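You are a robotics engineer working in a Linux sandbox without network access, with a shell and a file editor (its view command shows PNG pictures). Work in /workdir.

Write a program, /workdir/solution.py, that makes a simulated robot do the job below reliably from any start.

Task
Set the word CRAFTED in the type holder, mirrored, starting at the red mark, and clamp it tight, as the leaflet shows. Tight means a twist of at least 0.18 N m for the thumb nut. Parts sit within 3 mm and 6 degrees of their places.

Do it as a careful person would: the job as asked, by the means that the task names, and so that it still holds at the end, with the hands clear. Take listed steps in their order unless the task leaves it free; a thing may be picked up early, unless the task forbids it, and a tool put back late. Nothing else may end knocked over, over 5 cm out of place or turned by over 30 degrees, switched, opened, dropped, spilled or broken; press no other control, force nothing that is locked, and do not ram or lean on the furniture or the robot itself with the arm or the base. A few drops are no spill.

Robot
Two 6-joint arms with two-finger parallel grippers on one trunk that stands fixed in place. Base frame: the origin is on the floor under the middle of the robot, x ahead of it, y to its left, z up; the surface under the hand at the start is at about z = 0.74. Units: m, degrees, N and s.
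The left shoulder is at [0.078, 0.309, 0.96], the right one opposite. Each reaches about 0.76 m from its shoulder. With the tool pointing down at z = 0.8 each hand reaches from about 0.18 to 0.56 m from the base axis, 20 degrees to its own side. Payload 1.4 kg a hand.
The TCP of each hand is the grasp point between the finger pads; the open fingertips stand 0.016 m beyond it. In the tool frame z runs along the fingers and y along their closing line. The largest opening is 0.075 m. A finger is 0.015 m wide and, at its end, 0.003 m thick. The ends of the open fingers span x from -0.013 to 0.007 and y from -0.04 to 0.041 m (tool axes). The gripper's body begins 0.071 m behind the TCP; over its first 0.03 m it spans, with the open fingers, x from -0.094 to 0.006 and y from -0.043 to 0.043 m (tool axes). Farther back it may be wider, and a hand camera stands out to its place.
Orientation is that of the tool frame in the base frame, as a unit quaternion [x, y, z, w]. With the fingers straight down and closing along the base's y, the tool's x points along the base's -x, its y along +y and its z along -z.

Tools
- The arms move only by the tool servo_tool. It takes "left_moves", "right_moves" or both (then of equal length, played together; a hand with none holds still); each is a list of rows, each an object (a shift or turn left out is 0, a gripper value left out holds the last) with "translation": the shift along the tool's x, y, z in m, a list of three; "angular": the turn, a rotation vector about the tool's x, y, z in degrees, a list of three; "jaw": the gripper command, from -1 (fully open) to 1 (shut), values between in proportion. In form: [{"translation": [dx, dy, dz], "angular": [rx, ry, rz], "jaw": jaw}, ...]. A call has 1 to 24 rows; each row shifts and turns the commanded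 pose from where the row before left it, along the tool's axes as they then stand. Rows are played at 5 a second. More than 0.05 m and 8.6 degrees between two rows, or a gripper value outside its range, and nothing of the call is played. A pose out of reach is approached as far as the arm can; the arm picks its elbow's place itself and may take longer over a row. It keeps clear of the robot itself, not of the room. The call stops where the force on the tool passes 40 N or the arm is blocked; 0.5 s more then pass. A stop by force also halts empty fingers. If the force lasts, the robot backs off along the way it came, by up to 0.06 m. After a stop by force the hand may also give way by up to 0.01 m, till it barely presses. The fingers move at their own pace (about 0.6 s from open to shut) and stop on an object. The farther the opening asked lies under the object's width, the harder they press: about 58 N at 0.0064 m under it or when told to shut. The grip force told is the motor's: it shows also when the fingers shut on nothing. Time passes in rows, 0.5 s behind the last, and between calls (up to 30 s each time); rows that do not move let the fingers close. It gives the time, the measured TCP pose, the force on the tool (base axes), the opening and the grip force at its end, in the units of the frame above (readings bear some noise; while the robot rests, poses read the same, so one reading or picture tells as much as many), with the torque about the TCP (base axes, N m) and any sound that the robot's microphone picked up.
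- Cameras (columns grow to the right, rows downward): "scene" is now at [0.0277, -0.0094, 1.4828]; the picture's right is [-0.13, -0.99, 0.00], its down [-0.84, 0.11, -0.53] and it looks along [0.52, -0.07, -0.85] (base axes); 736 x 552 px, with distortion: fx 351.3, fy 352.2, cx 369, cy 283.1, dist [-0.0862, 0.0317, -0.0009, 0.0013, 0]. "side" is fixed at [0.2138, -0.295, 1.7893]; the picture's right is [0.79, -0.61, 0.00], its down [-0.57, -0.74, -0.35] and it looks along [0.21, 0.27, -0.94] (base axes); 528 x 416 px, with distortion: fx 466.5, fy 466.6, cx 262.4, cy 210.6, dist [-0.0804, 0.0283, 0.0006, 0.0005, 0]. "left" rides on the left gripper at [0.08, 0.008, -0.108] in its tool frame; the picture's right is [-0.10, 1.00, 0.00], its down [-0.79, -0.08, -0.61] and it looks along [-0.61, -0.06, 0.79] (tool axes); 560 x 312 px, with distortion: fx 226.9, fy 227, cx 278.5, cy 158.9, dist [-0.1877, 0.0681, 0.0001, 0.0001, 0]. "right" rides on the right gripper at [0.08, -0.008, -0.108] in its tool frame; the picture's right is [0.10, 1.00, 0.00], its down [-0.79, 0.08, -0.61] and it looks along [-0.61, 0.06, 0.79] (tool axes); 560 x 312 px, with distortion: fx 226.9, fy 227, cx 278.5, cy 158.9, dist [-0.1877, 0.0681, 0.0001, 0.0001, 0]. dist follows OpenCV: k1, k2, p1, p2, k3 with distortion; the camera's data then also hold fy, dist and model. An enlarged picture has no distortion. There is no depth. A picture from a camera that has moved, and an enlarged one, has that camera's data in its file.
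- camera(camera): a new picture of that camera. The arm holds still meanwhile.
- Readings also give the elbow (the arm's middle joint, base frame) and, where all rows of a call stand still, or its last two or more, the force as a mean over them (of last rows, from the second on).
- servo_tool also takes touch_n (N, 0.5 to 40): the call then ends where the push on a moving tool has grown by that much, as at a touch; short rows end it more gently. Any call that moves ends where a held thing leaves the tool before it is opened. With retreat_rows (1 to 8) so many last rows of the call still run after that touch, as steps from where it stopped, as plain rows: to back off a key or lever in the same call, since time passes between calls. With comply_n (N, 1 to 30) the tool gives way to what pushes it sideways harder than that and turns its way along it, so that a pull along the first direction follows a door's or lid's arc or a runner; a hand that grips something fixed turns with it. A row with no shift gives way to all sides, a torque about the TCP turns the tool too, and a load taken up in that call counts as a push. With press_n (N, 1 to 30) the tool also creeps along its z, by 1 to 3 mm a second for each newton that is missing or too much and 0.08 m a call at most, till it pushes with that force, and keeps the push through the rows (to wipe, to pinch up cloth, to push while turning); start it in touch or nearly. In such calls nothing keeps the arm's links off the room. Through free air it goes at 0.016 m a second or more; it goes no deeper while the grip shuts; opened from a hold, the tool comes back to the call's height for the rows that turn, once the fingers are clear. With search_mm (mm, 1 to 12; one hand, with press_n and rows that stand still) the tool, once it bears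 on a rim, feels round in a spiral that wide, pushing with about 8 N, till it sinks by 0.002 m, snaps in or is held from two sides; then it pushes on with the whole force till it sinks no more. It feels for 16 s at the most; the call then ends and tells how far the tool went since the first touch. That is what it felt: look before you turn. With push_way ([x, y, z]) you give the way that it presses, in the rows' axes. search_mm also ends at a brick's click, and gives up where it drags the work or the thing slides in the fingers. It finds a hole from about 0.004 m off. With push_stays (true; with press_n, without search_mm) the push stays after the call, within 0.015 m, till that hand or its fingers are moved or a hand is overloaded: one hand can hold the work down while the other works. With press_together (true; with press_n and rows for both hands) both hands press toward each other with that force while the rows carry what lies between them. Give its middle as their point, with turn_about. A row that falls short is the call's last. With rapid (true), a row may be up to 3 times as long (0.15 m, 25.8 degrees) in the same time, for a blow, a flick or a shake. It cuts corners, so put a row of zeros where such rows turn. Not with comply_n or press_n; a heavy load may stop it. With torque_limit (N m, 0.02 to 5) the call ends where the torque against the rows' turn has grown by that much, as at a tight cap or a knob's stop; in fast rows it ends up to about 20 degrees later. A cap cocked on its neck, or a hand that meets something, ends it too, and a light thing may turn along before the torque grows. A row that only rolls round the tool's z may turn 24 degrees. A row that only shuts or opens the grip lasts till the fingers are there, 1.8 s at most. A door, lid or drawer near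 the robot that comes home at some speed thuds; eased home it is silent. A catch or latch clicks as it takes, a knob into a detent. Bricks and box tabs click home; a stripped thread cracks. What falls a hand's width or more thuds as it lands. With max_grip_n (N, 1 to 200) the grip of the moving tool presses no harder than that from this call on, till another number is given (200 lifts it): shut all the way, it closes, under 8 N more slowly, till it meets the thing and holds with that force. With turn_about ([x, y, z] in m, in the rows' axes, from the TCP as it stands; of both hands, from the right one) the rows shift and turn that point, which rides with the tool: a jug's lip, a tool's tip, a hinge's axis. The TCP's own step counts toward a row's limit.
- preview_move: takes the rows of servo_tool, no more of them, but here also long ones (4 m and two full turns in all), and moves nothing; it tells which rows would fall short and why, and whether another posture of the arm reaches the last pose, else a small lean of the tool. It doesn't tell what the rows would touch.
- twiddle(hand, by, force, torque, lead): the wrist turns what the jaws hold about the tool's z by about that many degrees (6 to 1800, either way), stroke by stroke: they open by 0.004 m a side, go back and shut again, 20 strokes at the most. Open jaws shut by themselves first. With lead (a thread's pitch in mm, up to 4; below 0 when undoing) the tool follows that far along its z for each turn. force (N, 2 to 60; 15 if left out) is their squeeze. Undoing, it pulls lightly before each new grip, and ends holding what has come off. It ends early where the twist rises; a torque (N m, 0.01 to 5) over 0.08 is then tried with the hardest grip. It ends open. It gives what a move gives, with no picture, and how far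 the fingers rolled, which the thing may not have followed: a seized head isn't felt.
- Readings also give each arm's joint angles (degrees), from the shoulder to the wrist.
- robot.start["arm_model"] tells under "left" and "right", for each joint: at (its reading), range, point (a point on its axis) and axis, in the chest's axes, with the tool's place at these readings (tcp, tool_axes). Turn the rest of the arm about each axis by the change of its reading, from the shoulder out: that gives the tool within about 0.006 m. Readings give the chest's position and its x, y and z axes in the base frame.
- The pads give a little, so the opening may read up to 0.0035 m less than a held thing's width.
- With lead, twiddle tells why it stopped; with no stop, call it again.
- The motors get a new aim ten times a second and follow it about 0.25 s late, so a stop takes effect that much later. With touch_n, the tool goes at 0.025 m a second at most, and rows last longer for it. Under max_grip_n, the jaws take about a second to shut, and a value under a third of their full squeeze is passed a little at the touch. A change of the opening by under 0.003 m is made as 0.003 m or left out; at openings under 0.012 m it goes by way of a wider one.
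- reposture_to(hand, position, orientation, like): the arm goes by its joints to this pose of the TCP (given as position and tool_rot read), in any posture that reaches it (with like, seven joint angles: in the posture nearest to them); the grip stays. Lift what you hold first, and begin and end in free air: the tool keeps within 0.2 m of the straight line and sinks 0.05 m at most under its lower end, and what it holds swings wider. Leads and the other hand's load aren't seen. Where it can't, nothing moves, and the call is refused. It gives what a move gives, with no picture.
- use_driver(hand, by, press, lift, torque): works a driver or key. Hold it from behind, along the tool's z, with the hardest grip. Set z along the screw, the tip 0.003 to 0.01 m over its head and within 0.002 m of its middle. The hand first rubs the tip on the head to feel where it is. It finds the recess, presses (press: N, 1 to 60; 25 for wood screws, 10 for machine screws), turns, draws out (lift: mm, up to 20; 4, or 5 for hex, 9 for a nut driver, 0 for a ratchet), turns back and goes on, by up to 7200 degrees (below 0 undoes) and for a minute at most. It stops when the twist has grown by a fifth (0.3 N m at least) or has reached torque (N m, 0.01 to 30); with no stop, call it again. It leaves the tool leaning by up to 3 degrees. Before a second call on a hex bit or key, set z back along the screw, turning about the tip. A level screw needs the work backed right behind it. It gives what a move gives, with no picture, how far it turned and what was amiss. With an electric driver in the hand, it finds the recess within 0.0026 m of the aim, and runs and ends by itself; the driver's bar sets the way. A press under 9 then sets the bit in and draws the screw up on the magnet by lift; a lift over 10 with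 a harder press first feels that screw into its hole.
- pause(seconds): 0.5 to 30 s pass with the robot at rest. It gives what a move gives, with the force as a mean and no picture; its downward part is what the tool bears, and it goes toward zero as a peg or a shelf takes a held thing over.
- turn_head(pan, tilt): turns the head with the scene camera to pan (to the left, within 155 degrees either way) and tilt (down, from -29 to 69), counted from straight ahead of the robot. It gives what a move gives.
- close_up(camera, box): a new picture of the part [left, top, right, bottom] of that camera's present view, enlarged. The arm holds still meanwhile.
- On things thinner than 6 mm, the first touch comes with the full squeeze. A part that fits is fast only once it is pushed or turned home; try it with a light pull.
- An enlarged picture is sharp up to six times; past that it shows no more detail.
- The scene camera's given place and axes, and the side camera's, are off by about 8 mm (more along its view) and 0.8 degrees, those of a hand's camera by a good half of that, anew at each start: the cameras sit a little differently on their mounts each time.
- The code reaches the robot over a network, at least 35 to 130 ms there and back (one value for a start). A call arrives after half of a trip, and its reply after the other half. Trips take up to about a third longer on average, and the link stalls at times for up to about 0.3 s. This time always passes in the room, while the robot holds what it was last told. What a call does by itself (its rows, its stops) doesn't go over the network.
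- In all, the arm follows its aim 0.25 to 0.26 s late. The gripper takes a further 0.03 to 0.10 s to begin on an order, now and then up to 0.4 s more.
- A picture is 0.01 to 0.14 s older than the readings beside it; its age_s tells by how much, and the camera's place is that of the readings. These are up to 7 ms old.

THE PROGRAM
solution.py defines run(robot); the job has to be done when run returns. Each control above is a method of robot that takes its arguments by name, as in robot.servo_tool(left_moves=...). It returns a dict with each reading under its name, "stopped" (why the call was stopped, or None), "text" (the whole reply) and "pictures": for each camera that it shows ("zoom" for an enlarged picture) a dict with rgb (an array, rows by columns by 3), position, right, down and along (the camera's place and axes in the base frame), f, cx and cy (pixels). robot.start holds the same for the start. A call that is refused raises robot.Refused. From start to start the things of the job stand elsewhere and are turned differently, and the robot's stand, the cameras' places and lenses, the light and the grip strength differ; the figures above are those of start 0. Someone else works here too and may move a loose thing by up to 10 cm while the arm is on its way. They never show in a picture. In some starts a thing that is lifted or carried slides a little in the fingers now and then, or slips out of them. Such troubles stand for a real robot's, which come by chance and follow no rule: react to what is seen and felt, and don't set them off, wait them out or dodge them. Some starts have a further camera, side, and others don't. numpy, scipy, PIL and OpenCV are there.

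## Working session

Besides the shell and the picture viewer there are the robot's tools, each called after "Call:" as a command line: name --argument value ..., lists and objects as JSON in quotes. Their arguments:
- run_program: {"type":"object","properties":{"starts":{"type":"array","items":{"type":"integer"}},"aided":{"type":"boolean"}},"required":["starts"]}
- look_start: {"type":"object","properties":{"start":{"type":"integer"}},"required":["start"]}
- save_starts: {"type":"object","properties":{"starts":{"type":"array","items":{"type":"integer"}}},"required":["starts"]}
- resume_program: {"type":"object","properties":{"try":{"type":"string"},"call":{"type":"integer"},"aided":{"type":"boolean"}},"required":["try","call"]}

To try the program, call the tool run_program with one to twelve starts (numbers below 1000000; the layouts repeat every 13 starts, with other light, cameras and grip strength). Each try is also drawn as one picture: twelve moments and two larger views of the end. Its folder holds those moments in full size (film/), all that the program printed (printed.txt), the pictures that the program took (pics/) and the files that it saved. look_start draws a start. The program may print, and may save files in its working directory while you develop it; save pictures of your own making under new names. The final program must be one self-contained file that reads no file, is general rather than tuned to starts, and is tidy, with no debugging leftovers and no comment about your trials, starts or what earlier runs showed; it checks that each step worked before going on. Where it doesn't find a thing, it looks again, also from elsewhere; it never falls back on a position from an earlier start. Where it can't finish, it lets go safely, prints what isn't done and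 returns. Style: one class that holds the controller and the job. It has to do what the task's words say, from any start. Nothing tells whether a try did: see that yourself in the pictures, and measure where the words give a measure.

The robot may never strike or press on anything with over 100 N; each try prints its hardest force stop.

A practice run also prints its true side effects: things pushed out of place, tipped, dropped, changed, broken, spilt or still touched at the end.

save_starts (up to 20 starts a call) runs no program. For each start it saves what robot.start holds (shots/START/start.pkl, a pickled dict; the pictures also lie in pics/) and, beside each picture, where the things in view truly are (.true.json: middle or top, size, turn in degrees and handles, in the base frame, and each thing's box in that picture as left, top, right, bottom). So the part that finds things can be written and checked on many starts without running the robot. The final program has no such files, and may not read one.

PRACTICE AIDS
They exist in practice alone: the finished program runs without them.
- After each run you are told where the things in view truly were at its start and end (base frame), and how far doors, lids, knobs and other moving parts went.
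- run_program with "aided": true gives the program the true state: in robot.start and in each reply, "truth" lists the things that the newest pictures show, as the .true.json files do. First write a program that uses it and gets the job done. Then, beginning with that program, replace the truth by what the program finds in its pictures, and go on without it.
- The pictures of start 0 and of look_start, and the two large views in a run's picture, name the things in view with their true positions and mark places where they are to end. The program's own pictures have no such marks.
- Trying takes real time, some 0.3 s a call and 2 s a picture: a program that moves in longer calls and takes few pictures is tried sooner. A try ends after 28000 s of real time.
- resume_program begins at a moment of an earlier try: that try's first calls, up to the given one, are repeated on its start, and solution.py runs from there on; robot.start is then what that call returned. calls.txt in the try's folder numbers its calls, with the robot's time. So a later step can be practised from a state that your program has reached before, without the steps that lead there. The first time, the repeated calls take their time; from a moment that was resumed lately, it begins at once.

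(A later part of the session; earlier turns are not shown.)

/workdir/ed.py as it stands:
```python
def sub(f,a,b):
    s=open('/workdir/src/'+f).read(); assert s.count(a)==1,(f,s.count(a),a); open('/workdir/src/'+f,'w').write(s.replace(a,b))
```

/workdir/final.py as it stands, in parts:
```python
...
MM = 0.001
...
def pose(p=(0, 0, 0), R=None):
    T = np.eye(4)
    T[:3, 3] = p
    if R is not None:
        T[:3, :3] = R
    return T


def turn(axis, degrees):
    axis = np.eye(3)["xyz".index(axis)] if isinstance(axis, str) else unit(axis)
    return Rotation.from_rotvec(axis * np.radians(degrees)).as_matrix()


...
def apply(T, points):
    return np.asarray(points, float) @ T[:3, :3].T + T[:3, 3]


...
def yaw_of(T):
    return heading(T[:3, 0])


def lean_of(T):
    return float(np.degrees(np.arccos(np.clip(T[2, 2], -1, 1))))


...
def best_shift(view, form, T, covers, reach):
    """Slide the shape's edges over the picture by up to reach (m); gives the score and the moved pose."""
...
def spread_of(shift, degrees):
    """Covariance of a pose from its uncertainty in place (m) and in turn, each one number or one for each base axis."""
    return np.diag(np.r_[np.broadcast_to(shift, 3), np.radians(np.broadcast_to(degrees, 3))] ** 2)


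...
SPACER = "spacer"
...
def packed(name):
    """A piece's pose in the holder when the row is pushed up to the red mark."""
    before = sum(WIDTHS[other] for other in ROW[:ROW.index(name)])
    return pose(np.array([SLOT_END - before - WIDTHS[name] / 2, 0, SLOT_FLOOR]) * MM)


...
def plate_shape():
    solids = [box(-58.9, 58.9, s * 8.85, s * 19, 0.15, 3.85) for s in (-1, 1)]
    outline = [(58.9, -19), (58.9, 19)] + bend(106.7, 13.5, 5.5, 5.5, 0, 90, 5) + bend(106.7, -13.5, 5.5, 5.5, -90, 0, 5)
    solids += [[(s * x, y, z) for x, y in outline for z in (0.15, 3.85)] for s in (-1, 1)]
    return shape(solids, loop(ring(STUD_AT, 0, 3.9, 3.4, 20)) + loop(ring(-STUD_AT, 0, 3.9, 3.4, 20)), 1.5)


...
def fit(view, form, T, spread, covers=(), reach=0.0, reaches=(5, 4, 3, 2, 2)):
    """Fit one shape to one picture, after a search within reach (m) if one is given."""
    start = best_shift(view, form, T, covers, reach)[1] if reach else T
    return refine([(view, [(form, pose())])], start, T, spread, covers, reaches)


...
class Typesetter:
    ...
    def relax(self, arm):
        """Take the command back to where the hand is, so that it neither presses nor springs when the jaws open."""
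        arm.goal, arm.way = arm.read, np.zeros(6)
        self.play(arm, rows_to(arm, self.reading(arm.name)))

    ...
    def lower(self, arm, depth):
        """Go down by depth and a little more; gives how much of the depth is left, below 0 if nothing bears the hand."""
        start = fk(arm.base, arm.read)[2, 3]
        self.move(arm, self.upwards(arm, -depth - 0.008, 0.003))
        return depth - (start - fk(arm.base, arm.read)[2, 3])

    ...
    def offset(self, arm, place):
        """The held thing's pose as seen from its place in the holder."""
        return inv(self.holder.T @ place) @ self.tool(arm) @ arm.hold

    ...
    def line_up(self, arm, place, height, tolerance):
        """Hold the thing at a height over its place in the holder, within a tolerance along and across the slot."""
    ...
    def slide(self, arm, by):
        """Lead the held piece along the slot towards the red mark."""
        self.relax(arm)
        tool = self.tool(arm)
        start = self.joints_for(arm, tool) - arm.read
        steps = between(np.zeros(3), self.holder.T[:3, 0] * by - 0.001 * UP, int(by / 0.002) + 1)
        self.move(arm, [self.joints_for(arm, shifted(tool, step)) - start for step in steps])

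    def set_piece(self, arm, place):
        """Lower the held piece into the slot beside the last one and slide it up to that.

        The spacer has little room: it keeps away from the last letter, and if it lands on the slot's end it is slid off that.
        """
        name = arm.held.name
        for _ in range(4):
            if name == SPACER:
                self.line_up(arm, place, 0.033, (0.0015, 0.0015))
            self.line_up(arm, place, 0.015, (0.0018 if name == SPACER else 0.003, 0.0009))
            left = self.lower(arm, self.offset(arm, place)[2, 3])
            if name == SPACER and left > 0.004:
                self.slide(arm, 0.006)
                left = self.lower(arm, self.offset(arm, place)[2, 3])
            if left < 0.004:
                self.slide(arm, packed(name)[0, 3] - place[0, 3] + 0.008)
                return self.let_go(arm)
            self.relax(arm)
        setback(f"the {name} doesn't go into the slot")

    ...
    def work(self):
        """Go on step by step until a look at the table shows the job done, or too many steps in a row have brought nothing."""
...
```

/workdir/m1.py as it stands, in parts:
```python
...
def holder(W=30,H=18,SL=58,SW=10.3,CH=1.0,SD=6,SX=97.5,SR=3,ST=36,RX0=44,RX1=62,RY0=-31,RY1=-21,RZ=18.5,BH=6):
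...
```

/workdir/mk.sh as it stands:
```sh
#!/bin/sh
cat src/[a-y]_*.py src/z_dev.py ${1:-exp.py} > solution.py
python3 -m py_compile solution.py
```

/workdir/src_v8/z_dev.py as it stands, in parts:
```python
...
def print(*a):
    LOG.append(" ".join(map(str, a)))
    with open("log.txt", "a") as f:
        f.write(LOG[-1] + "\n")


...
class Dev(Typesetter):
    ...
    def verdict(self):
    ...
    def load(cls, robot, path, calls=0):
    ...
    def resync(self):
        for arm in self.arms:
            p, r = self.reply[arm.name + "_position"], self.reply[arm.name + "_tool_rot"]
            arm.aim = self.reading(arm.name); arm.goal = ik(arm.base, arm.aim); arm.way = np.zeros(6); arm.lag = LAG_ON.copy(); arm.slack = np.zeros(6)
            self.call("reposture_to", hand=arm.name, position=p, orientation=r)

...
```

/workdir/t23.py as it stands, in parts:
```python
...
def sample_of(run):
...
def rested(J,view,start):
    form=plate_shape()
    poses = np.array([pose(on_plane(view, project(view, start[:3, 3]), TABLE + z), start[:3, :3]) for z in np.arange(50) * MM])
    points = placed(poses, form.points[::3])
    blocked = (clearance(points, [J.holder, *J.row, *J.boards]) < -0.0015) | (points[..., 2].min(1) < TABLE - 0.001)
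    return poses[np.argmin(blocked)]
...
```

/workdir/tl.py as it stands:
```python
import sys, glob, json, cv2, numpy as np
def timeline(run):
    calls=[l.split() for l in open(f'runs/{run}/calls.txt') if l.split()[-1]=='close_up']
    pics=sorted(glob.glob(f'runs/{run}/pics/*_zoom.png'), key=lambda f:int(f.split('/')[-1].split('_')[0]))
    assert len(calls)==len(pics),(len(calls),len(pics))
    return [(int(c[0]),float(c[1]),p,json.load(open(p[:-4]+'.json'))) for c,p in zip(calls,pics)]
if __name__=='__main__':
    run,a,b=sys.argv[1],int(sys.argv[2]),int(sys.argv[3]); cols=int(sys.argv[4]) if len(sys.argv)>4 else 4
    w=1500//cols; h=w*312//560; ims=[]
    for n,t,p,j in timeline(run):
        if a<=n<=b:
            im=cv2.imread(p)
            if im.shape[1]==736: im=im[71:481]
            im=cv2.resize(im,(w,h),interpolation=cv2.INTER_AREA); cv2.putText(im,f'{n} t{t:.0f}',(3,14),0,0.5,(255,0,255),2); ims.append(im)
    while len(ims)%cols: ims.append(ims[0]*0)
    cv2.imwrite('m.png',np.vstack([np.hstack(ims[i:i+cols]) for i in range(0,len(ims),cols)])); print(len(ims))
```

```bash
cd /workdir; cat > exp_sp.tpl <<'E'


class Done(Exception):
    pass


class Sp(Dev):
    def set_piece(self, arm, place):
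        aim = place @ pose([-0.8 * MM, 0, 0])
        for by in (0.006, 0.0105) * 5:
            self.line_up(arm, aim, 0.033, (0.0015, 0.0015))
            self.line_up(arm, aim, 0.015, (0.0012, 0.0009))
            off = self.offset(arm, place)[:3, 3]
            left = self.lower(arm, off[2])
            again = None
            if left > 0.004:
                self.slide(arm, by)
                force = np.round(self.reply[arm.name + "_ft_force"], 0).tolist()
                again = round(self.lower(arm, self.offset(arm, place)[2, 3]) * 1e3, 1), force
            builtins.print(by, (off * 1e3).round(1), round(left * 1e3, 1), again)
            self.relax(arm)
        raise Done


def run(robot):
    J = Sp.load(robot, "STATE")
    J.calls = 0
    J.resync()
    with suppress(Done):
        J.work()
    J.verdict()
E
sed "s#STATE#067_start118/s386.pkl#" exp_sp.tpl > exp_tmp.py && ./mk.sh exp_tmp.py && echo ok; sed -n 380,388p runs/067_start118/calls.txt
```

```text
ok
380 812.0 s servo_tool
381 813.9 s servo_tool
382 818.1 s servo_tool
383 819.0 s reposture_to
384 819.2 s close_up
385 819.5 s close_up
386 820.2 s close_up
387 823.9 s servo_tool
388 827.6 s servo_tool
```

Call:
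resume_program --try "067_start118" --call 386

```text
start 118: the program ran to its end; ended at 1215 s after 161 calls; force stops 0; side effects: letter d is still touched; type spacer is still touched; picture: runs/069_start118/film.png
truly, at the start (base frame, m): type holder middle [0.515, -0.08, 0.758], turned -90.0 degrees; brass letter c middle [0.551, 0.249, 0.761], turned -28.0 degrees; brass letter r middle [0.746, 0.23, 0.755], turned 95.0 degrees; brass letter a middle [0.39, 0.152, 0.755], turned 16.0 degrees; brass letter f middle [0.588, 0.027, 0.755], turned -92.0 degrees; brass letter t middle [0.506, 0.111, 0.761], turned 32.0 degrees; brass letter e middle [0.472, 0.274, 0.761], turned -179.0 degrees; brass letter d middle [0.676, 0.186, 0.755], turned -99.0 degrees; blank spacer middle [0.393, -0.243, 0.752], turned 161.0 degrees; clamp plate middle [0.574, -0.335, 0.756], turned -90.0 degrees; thumb nut middle [0.504, -0.329, 0.751], turned 90.0 degrees; thumb nut middle [0.286, -0.336, 0.745], turned -81.0 degrees; yellow duster middle [0.541, 0.434, 0.75], its own corners [[0.682, 0.357, 0.741], [0.616, 0.542, 0.741], [0.437, 0.536, 0.743], [0.431, 0.36, 0.741]], 58% lying open; clamp plate board middle [0.539, -0.335, 0.747], turned -90.0 degrees; brass letter p middle [0.482, 0.187, 0.761], turned 92.0 degrees; brass letter g middle [0.535, 0.189, 0.761], turned -91.0 degrees
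truly, at the end (base frame, m): type holder middle [0.515, -0.08, 0.758], turned -90.0 degrees; brass letter c middle [0.516, -0.131, 0.765], turned -90.0 degrees; brass letter r middle [0.516, -0.116, 0.765], turned -90.0 degrees; brass letter a middle [0.516, -0.1, 0.765], turned -90.0 degrees; brass letter f middle [0.516, -0.085, 0.765], turned -90.0 degrees; brass letter t middle [0.516, -0.072, 0.765], turned -90.0 degrees; brass letter e middle [0.516, -0.059, 0.765], turned -90.0 degrees; brass letter d middle [0.516, -0.044, 0.765], turned -90.0 degrees; blank spacer middle [0.516, -0.028, 0.763], turned -90.0 degrees; clamp plate middle [0.574, -0.335, 0.756], turned -90.0 degrees; thumb nut middle [0.504, -0.329, 0.751], turned 90.0 degrees; thumb nut middle [0.286, -0.336, 0.745], turned -81.0 degrees; brass letter p middle [0.483, 0.186, 0.761], turned 92.0 degrees; brass letter g middle [0.535, 0.189, 0.761], turned -91.0 degrees; letter board middle [0.535, 0.189, 0.743], turned -87.0 degrees; type holder leaflet middle [0.779, -0.079, 0.873], turned -82.0 degrees
0.006 [ 0.  -0.1 15.7] 10.4 (np.float64(10.4), [12.0, 6.0, -1.0])
0.0105 [-1.6  0.6 16.6] 10.8 (np.float64(-0.4), [11.0, 6.0, -1.0])
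0.006 [-1.7  0.2 15.4] 10.7 (np.float64(10.4), [11.0, 6.0, -0.0])
0.0105 [-1.4 -0.5 12.9] 9.3 (np.float64(-0.7), [12.0, 7.0, -3.0])
0.006 [-0.3 -0.2 14.4] 0.3 None
0.0105 [ 0.3 -1.1 12.6] -1.6 None
0.006 [-0.7 -0.5 12.9] 11.2 (np.float64(11.3), [11.0, 6.0, 1.0])
0.0105 [-0.4  0.4 15.9] -0.4 None
0.006 [ 0.5 -0.8 14.2] 10.8 (np.float64(10.2), [12.0, 6.0, -1.0])
0.0105 [-2.  -0.  16.2] 11.1 (np.float64(-0.3), [11.0, 7.0, -1.0])
cpu 21; setbacks 0:  []
```

```bash
cd /workdir; cp final_v2.py solution.py
```

```text
(no output)
```

```bash
cd /workdir; cmp solution.py final_v2.py && echo "solution = v2"; python3 - <<'E'
from ed import sub
sub('h_hands.py', """        name = arm.held.name
        for _ in range(4):
            if name == SPACER:""", """        name = arm.held.name
        push = packed(name)[0, 3] - place[0, 3] + 0.008
        for _ in range(4):
            if name == SPACER:""")
sub('h_hands.py', "self.slide(arm, 0.006)", "self.slide(arm, push)")
sub('h_hands.py', "self.slide(arm, packed(name)[0, 3] - place[0, 3] + 0.008)", "self.slide(arm, push)")
E
python3 build.py; diff final.py final_v2.py; python3 tl.py 066_start123 335 520 5; grep reposture runs/066_start123/calls.txt | tr '\n' ';'
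```

```text
solution = v2
2055 lines; longest 151
1823d1822
<         push = packed(name)[0, 3] - place[0, 3] + 0.008
1830c1829
<                 self.slide(arm, push)
---
>                 self.slide(arm, 0.006)
1833c1832
<                 self.slide(arm, push)
---
>                 self.slide(arm, packed(name)[0, 3] - place[0, 3] + 0.008)
55
2 2.6 s reposture_to;4 6.8 s reposture_to;28 42.8 s reposture_to;43 71.6 s reposture_to;64 123.5 s reposture_to;101 194.9 s reposture_to;136 282.6 s reposture_to;165 338.6 s reposture_to;187 383.5 s reposture_to;233 487.9 s reposture_to;265 570.4 s reposture_to;293 626.9 s reposture_to;316 685.6 s reposture_to;339 737.6 s reposture_to;367 792.6 s reposture_to;401 865.7 s reposture_to;411 890.5 s reposture_to;426 931.0 s reposture_to;456 1020.6 s reposture_to;469 1059.3 s reposture_to;496 1128.5 s reposture_to;530 1199.5 s reposture_to;570 1281.3 s reposture_to;610 1390.4 s reposture_to;661 1528.2 s reposture_to;685 1593.7 s reposture_to;844 1899.1 s reposture_to;1147 2701.7 s reposture_to;1170 2747.1 s reposture_to;
```

View /workdir/m.png

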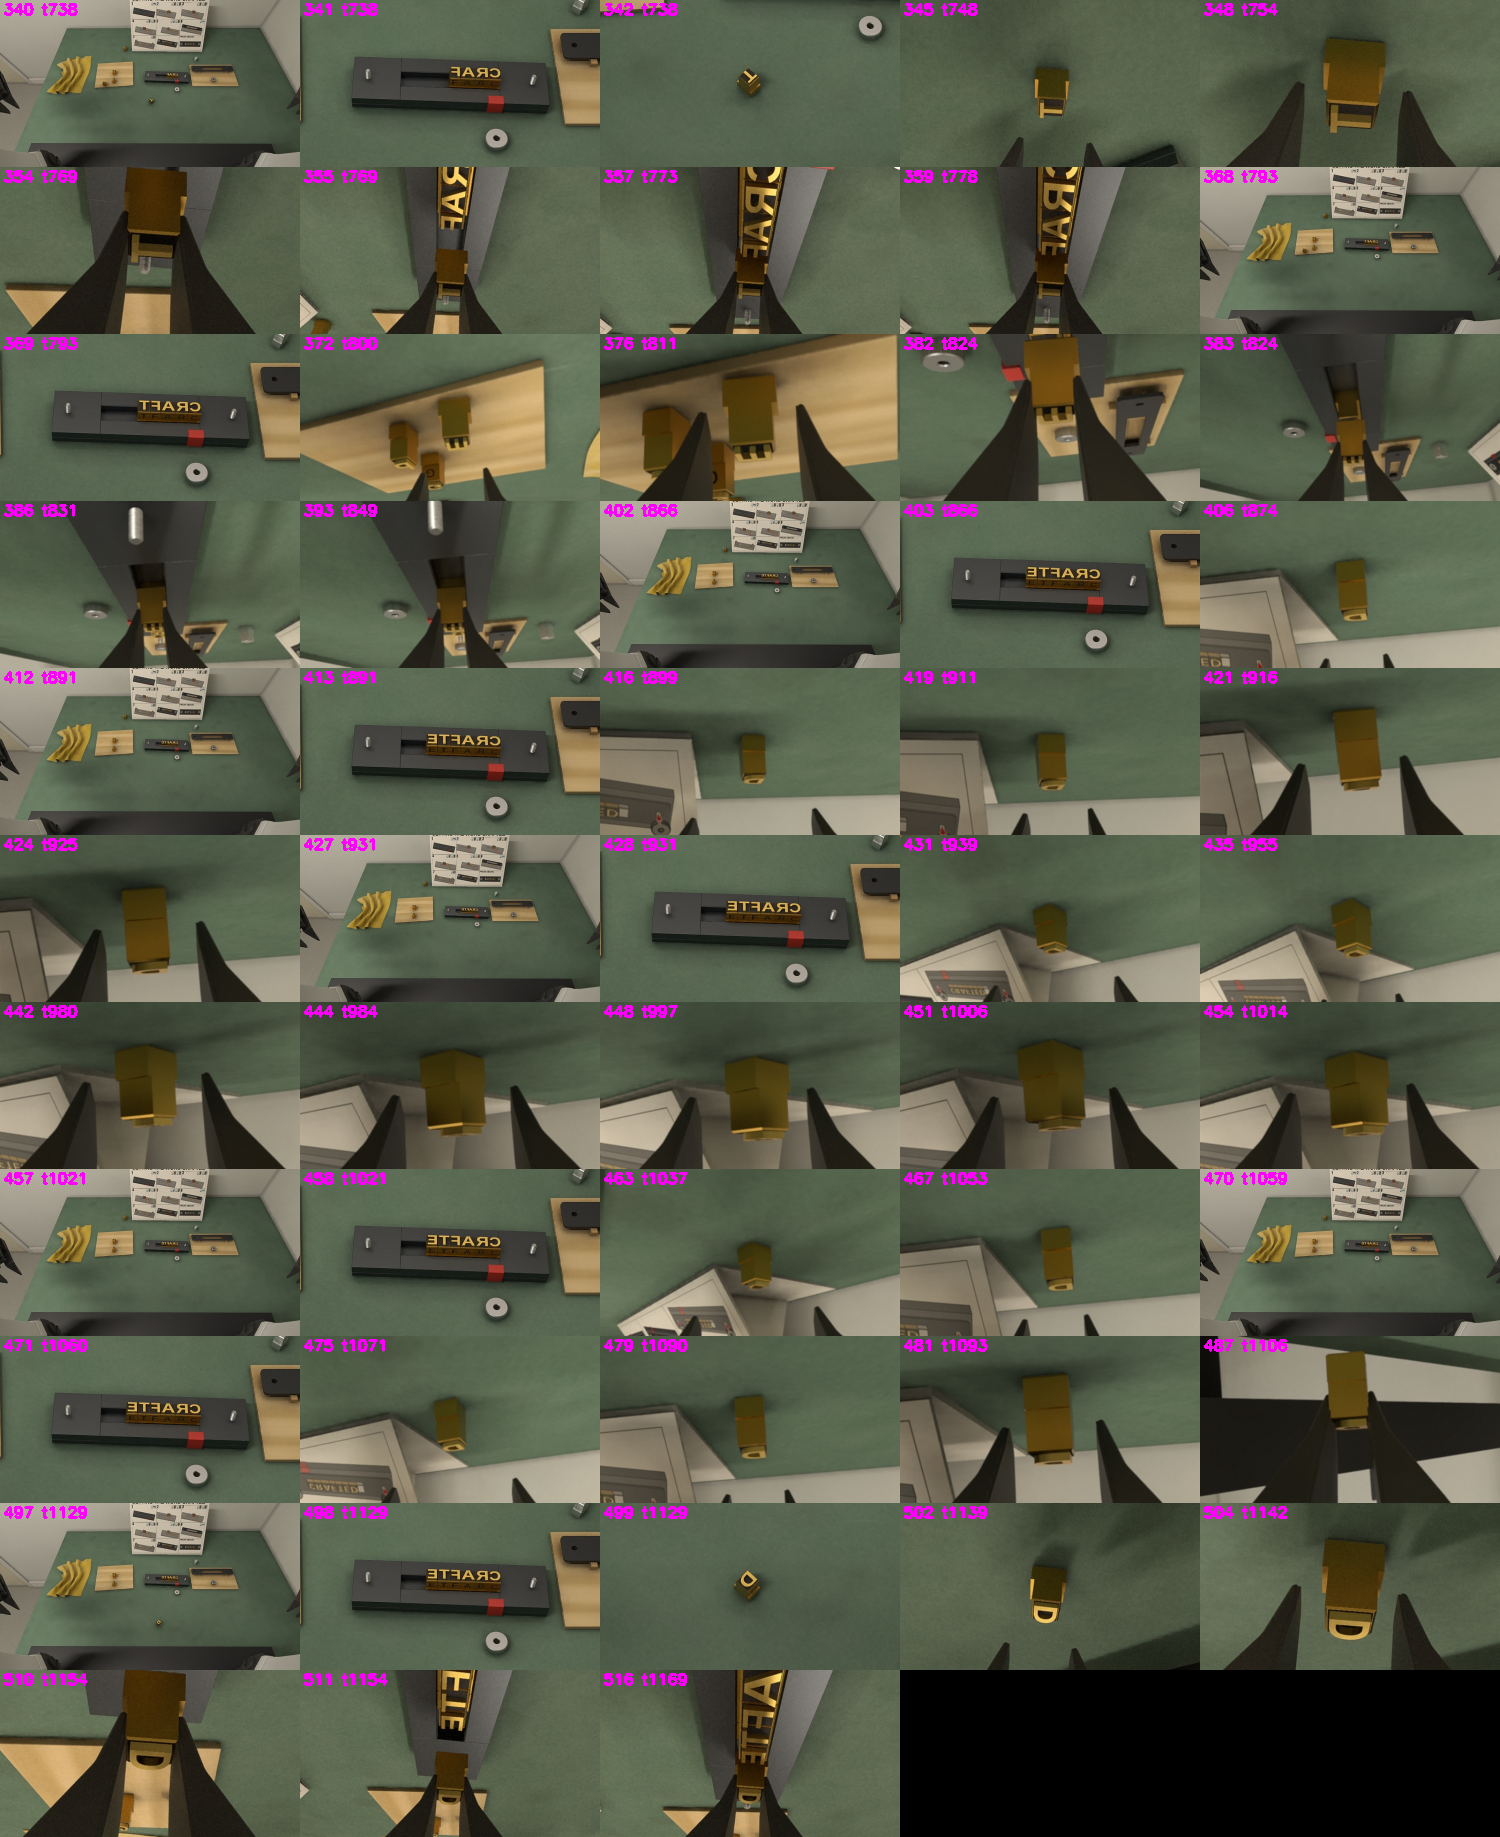

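```bash
cd /workdir; ls -d runs/05[1-9]* runs/06[0-5]* | grep -v 061_ | tr '\n' ' '; echo; for r in 052 053 054 055 056 057 058 060 065; do d=$(ls -d runs/${r}_*); echo $d $(ls $d/pics/*_zoom.png | wc -l); grep "DROP\|PLATE" $d/log.txt | cut -c1-150 | head -3; done; cat exp_fall.tpl; ls runs/051_start47/*.pkl | tr '\n' ' '; tail -n 25 dev.py
```

```text
runs/051_start47 runs/052_start47 runs/053_start47 runs/054_start47 runs/055_start47 runs/056_start47 runs/057_start47 runs/058_start47 runs/059_start47 runs/060_start47 runs/062_start116 runs/063_start116 runs/064_start116 runs/065_start47 
runs/052_start47 4
[12 t1080] PLATE True ([0.537, 0.027, 0.764], -93, 0) [([0.499, -0.003, 0.757], -94.0, 60)]
runs/053_start47 5
[10 t1068] PLATE False ([0.481, 0.009, 0.742], -94, 0) [([0.481, 0.005, 0.742], -94.0, 0)]
runs/054_start47 4
[10 t1072] PLATE False None [([0.529, 0.023, 0.776], -92.0, 40)]
runs/055_start47 5
[11 t1072] PLATE False None [([0.523, 0.03, 0.777], -95.0, 35)]
runs/056_start47 4
[11 t1075] PLATE False None [([0.528, 0.024, 0.777], -98.0, 35)]
runs/057_start47 5
[12 t1074] PLATE False ([0.586, -0.031, 0.747], -91, 1) [([0.587, -0.038, 0.745], -93.0, 2)]
runs/058_start47 4
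[11 t1075] PLATE True ([0.537, 0.027, 0.764], -93, 0) [([0.5, 0.005, 0.757], -94.0, 60)]
runs/060_start47 58
[10 t1069] PLATE False ([0.484, 0.008, 0.766], -97, 15) [([0.492, 0.004, 0.755], -96.0, 45)]
[20 t1105] PLATE False ([0.486, 0.008, 0.763], -96, 10) [([0.492, 0.004, 0.755], -96.0, 45)]
[34 t1154] PLATE False ([0.491, 0.009, 0.762], -95, 21) [([0.492, 0.004, 0.755], -96.0, 45)]
runs/065_start47 314
[2 t1056] DROP 200 25 22 0 5
[11 t1071] PLATE False ([0.554, -0.171, 0.757], -90, 5) [([0.552, -0.174, 0.757], -91.0, 5)]
[28 t1114] DROP 160 15 20 0 4


class Done(Exception):
    pass


class Fall(Dev):
    def survey(self):
        super().survey()
        self.note("PLATE", self.plate_on, self.plate and (middle_of(self.plate).round(3).tolist(), round(yaw_of(self.plate.T)), round(lean_of(self.plate.T))), [(t["centre"], t.get("yaw"), t.get("tilt")) for t in self.truth if t["name"] == "clamp plate"])
        if len(self.nuts) or STOP:
            raise Done


def run(robot):
    J = Fall.load(robot, "051_start47/held.pkl")
    J.calls = 0
    J.resync()
    arm = J.arms[1]
    dx, dy, dz, cant, yaw = DROP
    T = J.holder.T @ pose(np.array([dx, dy, 36 + dz]) * MM, turn("z", yaw) @ turn("x", cant))
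    q = J.joints_for(arm, T @ inv(arm.hold))
    q[2] = max(q[2], 22)
    J.settle(arm, q, 0.004, 0.006)
    J.set_jaw(arm, arm.opening + 0.012)
    arm.held = None
    with suppress(Done):
        J.work()
    J.verdict()
runs/051_start47/held.pkl runs/051_start47/looks.pkl runs/051_start47/moves.pkl runs/051_start47/s39.pkl runs/051_start47/s7.pkl                     f2=make(**{**par,k:par[k]+0.01},**kw)
                    d,i=cKDTree(np.c_[f2.points,np.abs(f2.tangents)*1e-4]).query(np.c_[form.points,np.abs(form.tangents)*1e-4])
                    dd=(f2.points[i]-form.points)/0.01; dd[d>5e-5]=0; D.append(dd)
                D=np.array(D)
                idx=visible_edges(view,form,T,g.get('covers',()))
                if not len(idx): continue
                world,pix,nor=edge_pixels(view,T,form.points[idx],form.tangents[idx])
                off,cl=edge_offsets(view,pix,nor,reach)
                depth=apply(inv(view.T),world)[:,2:]
                pull=np.c_[nor*view.f,-((pix-view.centre)*nor).sum(1)]/depth@view.T[:3,:3].T
                Js.append(np.c_[pull,np.cross(world-T[:3,3],pull),np.einsum('kni,ni->nk',D[:,idx]@T[:3,:3].T,pull)]);o.append(off);w.append(cl/(1+(off/(0.4*reach))**2))
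            J=np.concatenate(Js);o=np.concatenate(o);w=np.concatenate(w)
            H=J.T@(J*w[:,None]);gv=J.T@(w*o); Hp=np.linalg.inv(H[:6,:6]+np.linalg.inv(g['spread']))
            A+=H[6:,6:]-H[6:,:6]@Hp@H[:6,6:]; bb+=gv[6:]-H[6:,:6]@Hp@gv[:6]
        d=np.linalg.solve(A,bb)
        par={k:par[k]+d[i] for i,k in enumerate(keys)}
    print({k:(round(float(par[k]),2),round(float(np.sqrt(np.linalg.inv(A)[i,i])),2)) for i,k in enumerate(keys)},[round(g['support'],2) for g in groups])
    return par

def tool(l,h): return pose(l['read'][h+'_position'],Rotation.from_quat(l['read'][h+'_tool_rot']).as_matrix())
def state(run, call):
    J=Typesetter.__new__(Typesetter); J.__dict__.update(pickle.load(open(f'/workdir/runs/{run}/s{call}.pkl','rb'))); J.note=J.note2=lambda *a:None
    if isinstance(J.overview,tuple): J.overview=view_of(*J.overview)
    J.__dict__.setdefault("turning",None); J.__dict__.setdefault("failed_grips",[]); J.__dict__.setdefault("nut_rests",[])
    return J
```

```bash
cd /workdir; python3 - <<'E'
import glob,cv2,numpy as np
ims=[]
for r in '052 053 054 055 056 057 058 060'.split():
    d=glob.glob(f'runs/{r}_*')[0]
    p=sorted(glob.glob(d+'/pics/*_zoom.png'), key=lambda f:int(f.split('/')[-1].split('_')[0]))
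    im=cv2.imread(p[1])[120:430].copy(); cv2.putText(im,r+' '+p[1].split('/')[-1],(5,18),0,0.6,(255,0,255),2); ims.append(im)
cv2.imwrite('m.png',np.vstack([np.hstack(ims[i:i+2]) for i in range(0,8,2)]))
E
```

```text
(no output)
```

View /workdir/m.png

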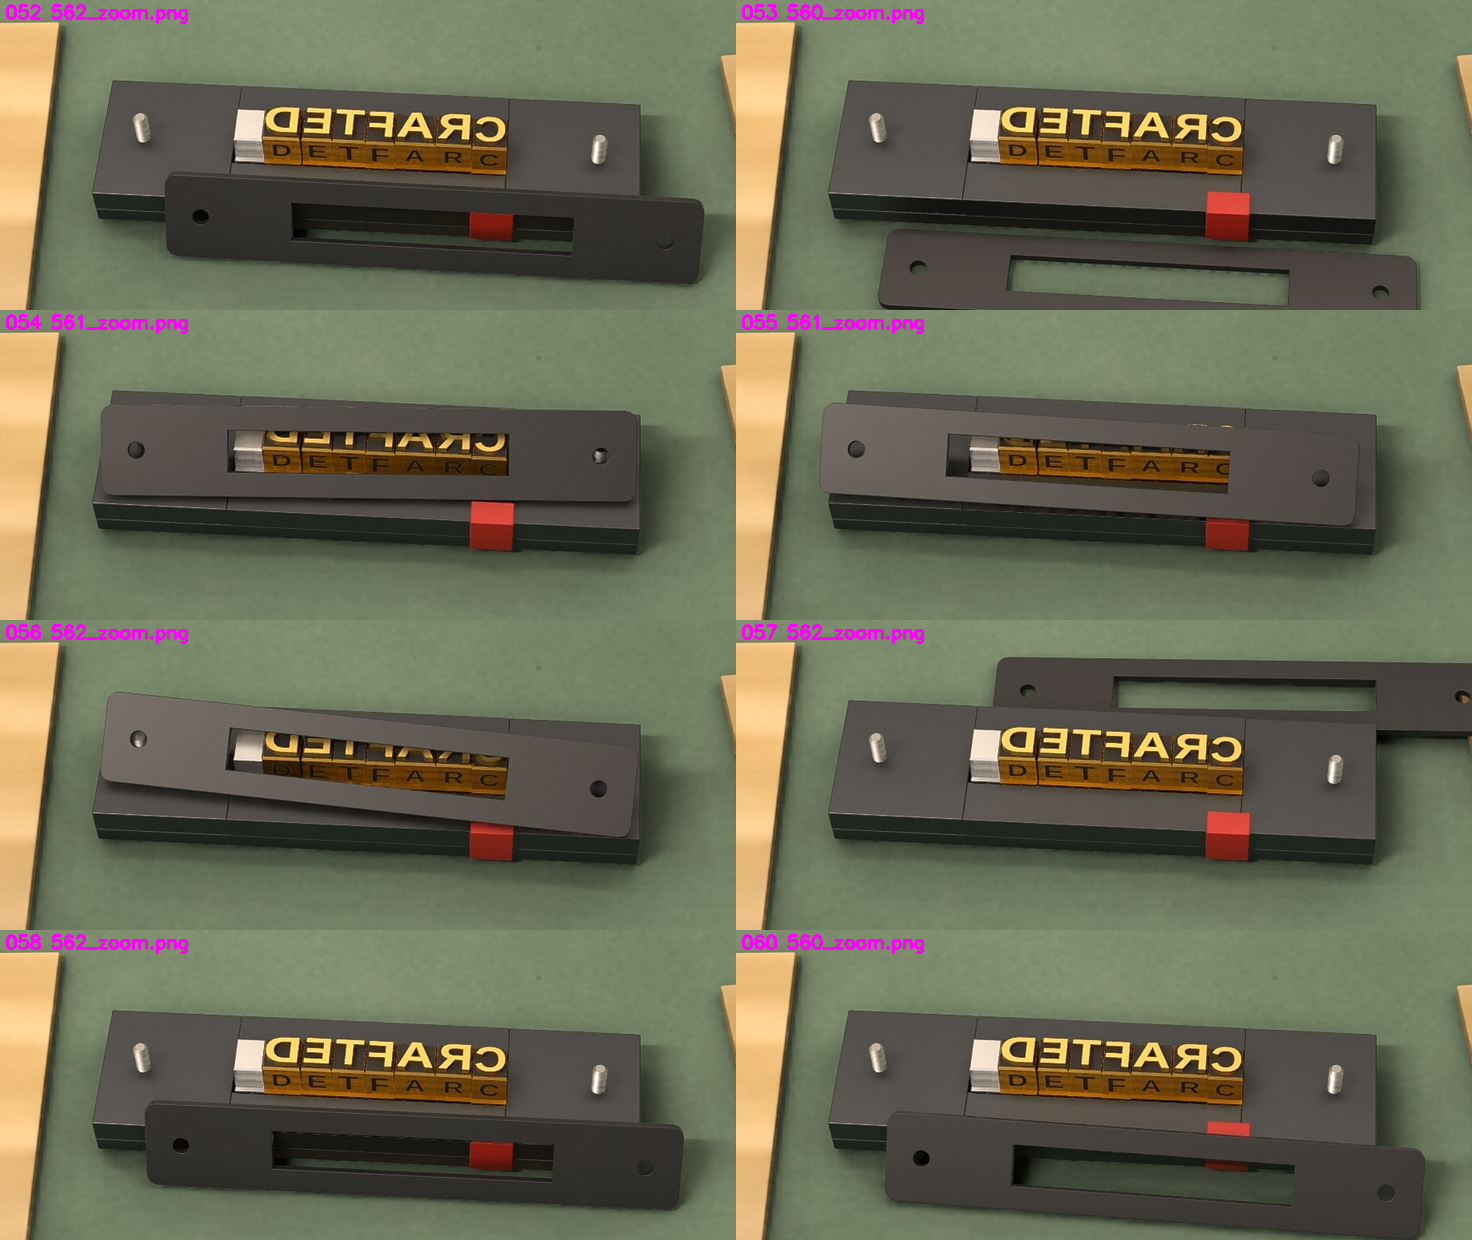

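```bash
cd /workdir; cat > t25.py <<'E'
from t23 import *
def search(J,close):
    form=plate_shape(); out=[]
    starts=[J.holder.T@pose([0,-0.01,0.025],turn('z',yaw)@turn('x',cant)) for cant in (-30,0,30,60) for yaw in range(-12,13,2)]
    guesses=[best_shift(close,form,T,(),0.045) for T in starts]
    covers=[(i.form,i.T) for i in [J.holder,*J.row]]
    for s,T in sorted(guesses,key=lambda g:-g[0])[:12]:
        for _ in range(2):
            f=fit(close,form,rested(J,close,T),spread_of([0.01,0.01,0.002],[10,10,3]),covers,0.004,(8,6,4,3,2,2)); T=f.T
        f.T=rested(J,close,f.T)
        out.append((f.support,s,f))
    return sorted(out,key=lambda o:-o[0])
if __name__=='__main__':
  for run in sys.argv[1:]:
    run=glob.glob(f'runs/{run}_*')[0][5:]
    J,wide,close,tr,hs=sample_of(run); t=time.time()
    out=search(J,close)
    print(run,tr,'holder',round(hs,2),J.holder.T[:2,3].round(3),round(time.time()-t))
    for sup,s,f in out[:4]: print('   ',round(sup,2),round(s,2),f.count,apply(f.T,[0,0,.002]).round(3),round(yaw_of(f.T)),round(lean_of(f.T)),(f.T[:3,2]).round(2))
E
(python3 t25.py 052 054 055 056 > a.txt 2>&1 &) ; sleep 1; python3 t25.py 058 060 053 057 > b.txt 2>&1; sleep 8; cat a.txt b.txt
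```

```text
052_start47 [([0.499, -0.003, 0.757], -94.0, 60)] holder 0.67 [0.537 0.027] 17
    0.79 0.39 798 [0.499 0.001 0.757] -94 59 [-0.85  0.06  0.52]
    0.78 0.53 798 [0.499 0.001 0.757] -94 59 [-0.85  0.06  0.52]
    0.78 0.44 797 [0.499 0.001 0.757] -94 59 [-0.85  0.06  0.52]
    0.56 0.43 759 [0.496 0.001 0.761] -94 13 [-0.23  0.03  0.97]
054_start47 [([0.529, 0.023, 0.776], -92.0, 40)] holder 0.64 [0.537 0.027] 16
    0.81 0.56 621 [0.53  0.028 0.775] -90 33 [-0.55 -0.01  0.83]
    0.8 0.48 619 [0.53  0.028 0.775] -90 33 [-0.55 -0.01  0.83]
    0.78 0.39 641 [0.53  0.028 0.775] -90 37 [-0.6 -0.   0.8]
    0.77 0.4 646 [0.53  0.028 0.775] -90 37 [-0.6 -0.   0.8]
055_start47 [([0.523, 0.03, 0.777], -95.0, 35)] holder 0.61 [0.537 0.027] 17
    0.84 0.48 656 [0.524 0.035 0.775] -94 32 [-0.52  0.02  0.85]
    0.82 0.37 612 [0.523 0.034 0.777] -93 32 [-0.53 -0.01  0.85]
    0.82 0.47 609 [0.523 0.034 0.777] -93 32 [-0.53 -0.01  0.84]
    0.76 0.39 806 [0.525 0.035 0.774] -95 29 [-0.48  0.05  0.88]
056_start47 [([0.528, 0.024, 0.777], -98.0, 35)] holder 0.62 [0.537 0.027] 16
    0.84 0.45 652 [0.528 0.028 0.777] -96 33 [-0.54  0.02  0.84]
    0.83 0.6 634 [0.529 0.028 0.776] -96 34 [-0.56  0.04  0.83]
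    0.83 0.46 647 [0.529 0.028 0.776] -96 36 [-0.58  0.04  0.81]
    0.83 0.44 636 [0.529 0.028 0.776] -96 34 [-0.56  0.04  0.83]
058_start47 [([0.5, 0.005, 0.757], -94.0, 60)] holder 0.65 [0.537 0.027] 17
    0.75 0.43 801 [0.5   0.009 0.758] -94 60 [-0.86  0.06  0.5 ]
    0.75 0.43 802 [0.5   0.009 0.758] -94 60 [-0.86  0.06  0.51]
    0.75 0.55 802 [0.5   0.009 0.758] -94 60 [-0.86  0.06  0.5 ]
    0.56 0.42 779 [0.496 0.01  0.763] -94 14 [-0.23  0.05  0.97]
060_start47 [([0.492, 0.004, 0.755], -96.0, 45)] holder 0.59 [0.537 0.027] 17
    0.6 0.47 750 [0.485 0.008 0.766] -98 27 [-0.44  0.14  0.89]
    0.6 0.37 752 [0.485 0.008 0.766] -98 27 [-0.43  0.14  0.89]
    0.57 0.39 691 [0.486 0.006 0.763] -91 27 [-0.45 -0.08  0.89]
    0.53 0.46 712 [0.538 0.026 0.773] -93 1 [ 0.02 -0.01  1.  ]
053_start47 [([0.481, 0.005, 0.742], -94.0, 0)] holder 0.82 [0.537 0.027] 16
    0.52 0.39 664 [0.536 0.026 0.775] -92 2 [ 0.03 -0.02  1.  ]
    0.52 0.42 684 [0.538 0.026 0.773] -93 2 [ 0.03 -0.01  1.  ]
    0.51 0.46 653 [0.536 0.026 0.776] -92 2 [ 0.03 -0.03  1.  ]
    0.5 0.39 760 [0.509 0.026 0.773] -90 32 [-0.53 -0.06  0.85]
057_start47 [([0.587, -0.038, 0.745], -93.0, 2)] holder 0.83 [0.537 0.027] 16
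    0.52 0.45 711 [0.538 0.026 0.773] -93 2 [ 0.03 -0.01  1.  ]
    0.51 0.4 655 [0.536 0.026 0.775] -93 2 [ 0.03 -0.02  1.  ]
    0.48 0.4 779 [0.51  0.026 0.772] -90 31 [-0.52 -0.06  0.85]
    0.48 0.48 774 [0.51  0.026 0.772] -91 32 [-0.52 -0.05  0.85]
```

```bash
cd /workdir; cp -r src src_v9; grep "DROP\|PLATE\| plate " runs/065_start47/log.txt | grep -v "look\|line_up\|take\|held\|advance" | awk '/DROP/{n=0} {if(n++<9) print}' | cut -c1-140; wc -l runs/065_start47/calls.txt; sed -n '494,508p' runs/065_start47/calls.txt | tr '\n' ';'; ls runs/065_start47/pics | sort -n | head -12 | tr '\n' ' '; echo; echo "bars in normal runs:"; grep -h "\] plate [0-9]" runs/061*/log.txt runs/067*/log.txt | awk '{print ($5>0.66)?"good":($5>0.5)?"fair":"poor"}' | sort | uniq -c;  grep "\] plate [0-9a]" runs/061*/log.txt runs/067*/log.txt runs/045*/log.txt | awk '$5<=0.66' | cut -c6-100 | head -20
```

```text
[2 t1056] DROP 200 25 22 0 5
[11 t1071] plate 0.214 0.87 0.755 4.9
[11 t1071] PLATE False ([0.554, -0.171, 0.757], -90, 5) [([0.552, -0.174, 0.757], -91.0, 5)]
[15 t1087] MOVED clamp plate [-20.  82.   1.]
[28 t1114] DROP 160 15 20 0 4
[38 t1133] plate 0.154 0.44 0.766 8.0
[38 t1133] plate askew 0.49
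[39 t1133] PLATE False None [([0.538, -0.136, 0.767], -96.0, 15)]
[43 t1167] plate 0.222 0.35 0.772 4.9
[44 t1167] plate 0.272 0.31 0.744 2.4
[56 t1194] plate 0.165 0.27 0.74 0.0
[65 t1212] plate 0.116 0.28 0.74 0.0
Looking again, as the plate is not to be seen.
[745 t2762] DROP 120 12 24 0 3
[754 t2776] plate 0.118 0.37 0.762 7.2
[755 t2776] plate 0.077 0.24 0.78 1.8
[755 t2776] plate askew 0.49
[756 t2776] PLATE False None [([0.52, -0.117, 0.759], -114.0, 35)]
[760 t2809] plate 0.225 0.29 0.761 7.1
[761 t2809] plate 0.264 0.28 0.744 2.6
[765 t2818] plate 0.064 0.27 0.779 3.0
[775 t2837] plate 0.153 0.33 0.749 5.0
1415 runs/065_start47/calls.txt
494 1054.4 s pause;495 1055.2 s reposture_to;496 1055.9 s reposture_to;497 1058.1 s servo_tool;498 1061.6 s servo_tool;499 1063.8 s servo_tool;500 1065.2 s servo_tool;501 1070.6 s servo_tool;502 1071.4 s reposture_to;503 1071.4 s close_up;504 1071.6 s close_up;505 1072.1 s close_up;506 1078.1 s servo_tool;507 1083.5 s servo_tool;508 1087.0 s servo_tool;558_zoom.json 558_zoom.png 559_zoom.json 559_zoom.png 560_zoom.json 560_zoom.png 565_zoom.json 565_zoom.png 569_zoom.json 569_zoom.png 571_zoom.json 571_zoom.png 
bars in normal runs:
      4 fair
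     83 good
     45 poor
061_start108/log.txt:[486 t1088] plate 0.133 0.17 0.74 0.0
061_start108/log.txt:[516 t1154] plate 0.117 0.17 0.74 0.0
061_start108/log.txt:[543 t1227] plate 0.117 0.18 0.74 0.0
061_start108/log.txt:[702 t1540] plate 0.126 0.16 0.74 0.0
061_start108/log.txt:[968 t1996] plate 0.14 0.17 0.74 0.0
061_start108/log.txt:[991 t2049] plate 0.129 0.17 0.74 0.0
061_start109/log.txt:[251 t474] plate 0.207 0.26 0.741 3.1
061_start109/log.txt:[313 t616] plate 0.213 0.16 0.74 0.0
061_start109/log.txt:[766 t1678] plate 0.219 0.23 0.74 0.0
061_start109/log.txt:[767 t1678] plate 0.083 0.18 0.74 0.0
061_start109/log.txt:[805 t1780] plate 0.198 0.24 0.74 0.0
061_start109/log.txt:[806 t1780] plate 0.084 0.17 0.74 0.0
061_start109/log.txt:[838 t1862] plate 0.197 0.26 0.74 0.0
061_start109/log.txt:[839 t1862] plate 0.085 0.17 0.74 0.0
061_start109/log.txt:[1005 t2186] plate 0.215 0.29 0.742 6.9
061_start109/log.txt:[1006 t2186] plate 0.087 0.23 0.744 5.6
061_start109/log.txt:[1309 t2788] plate 0.205 0.3 0.743 7.5
061_start109/log.txt:[1310 t2788] plate 0.08 0.22 0.743 5.5
061_start109/log.txt:[1338 t2869] plate 0.219 0.29 0.742 5.9
061_start109/log.txt:[1339 t2869] plate 0.084 0.17 0.74 0.0
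```

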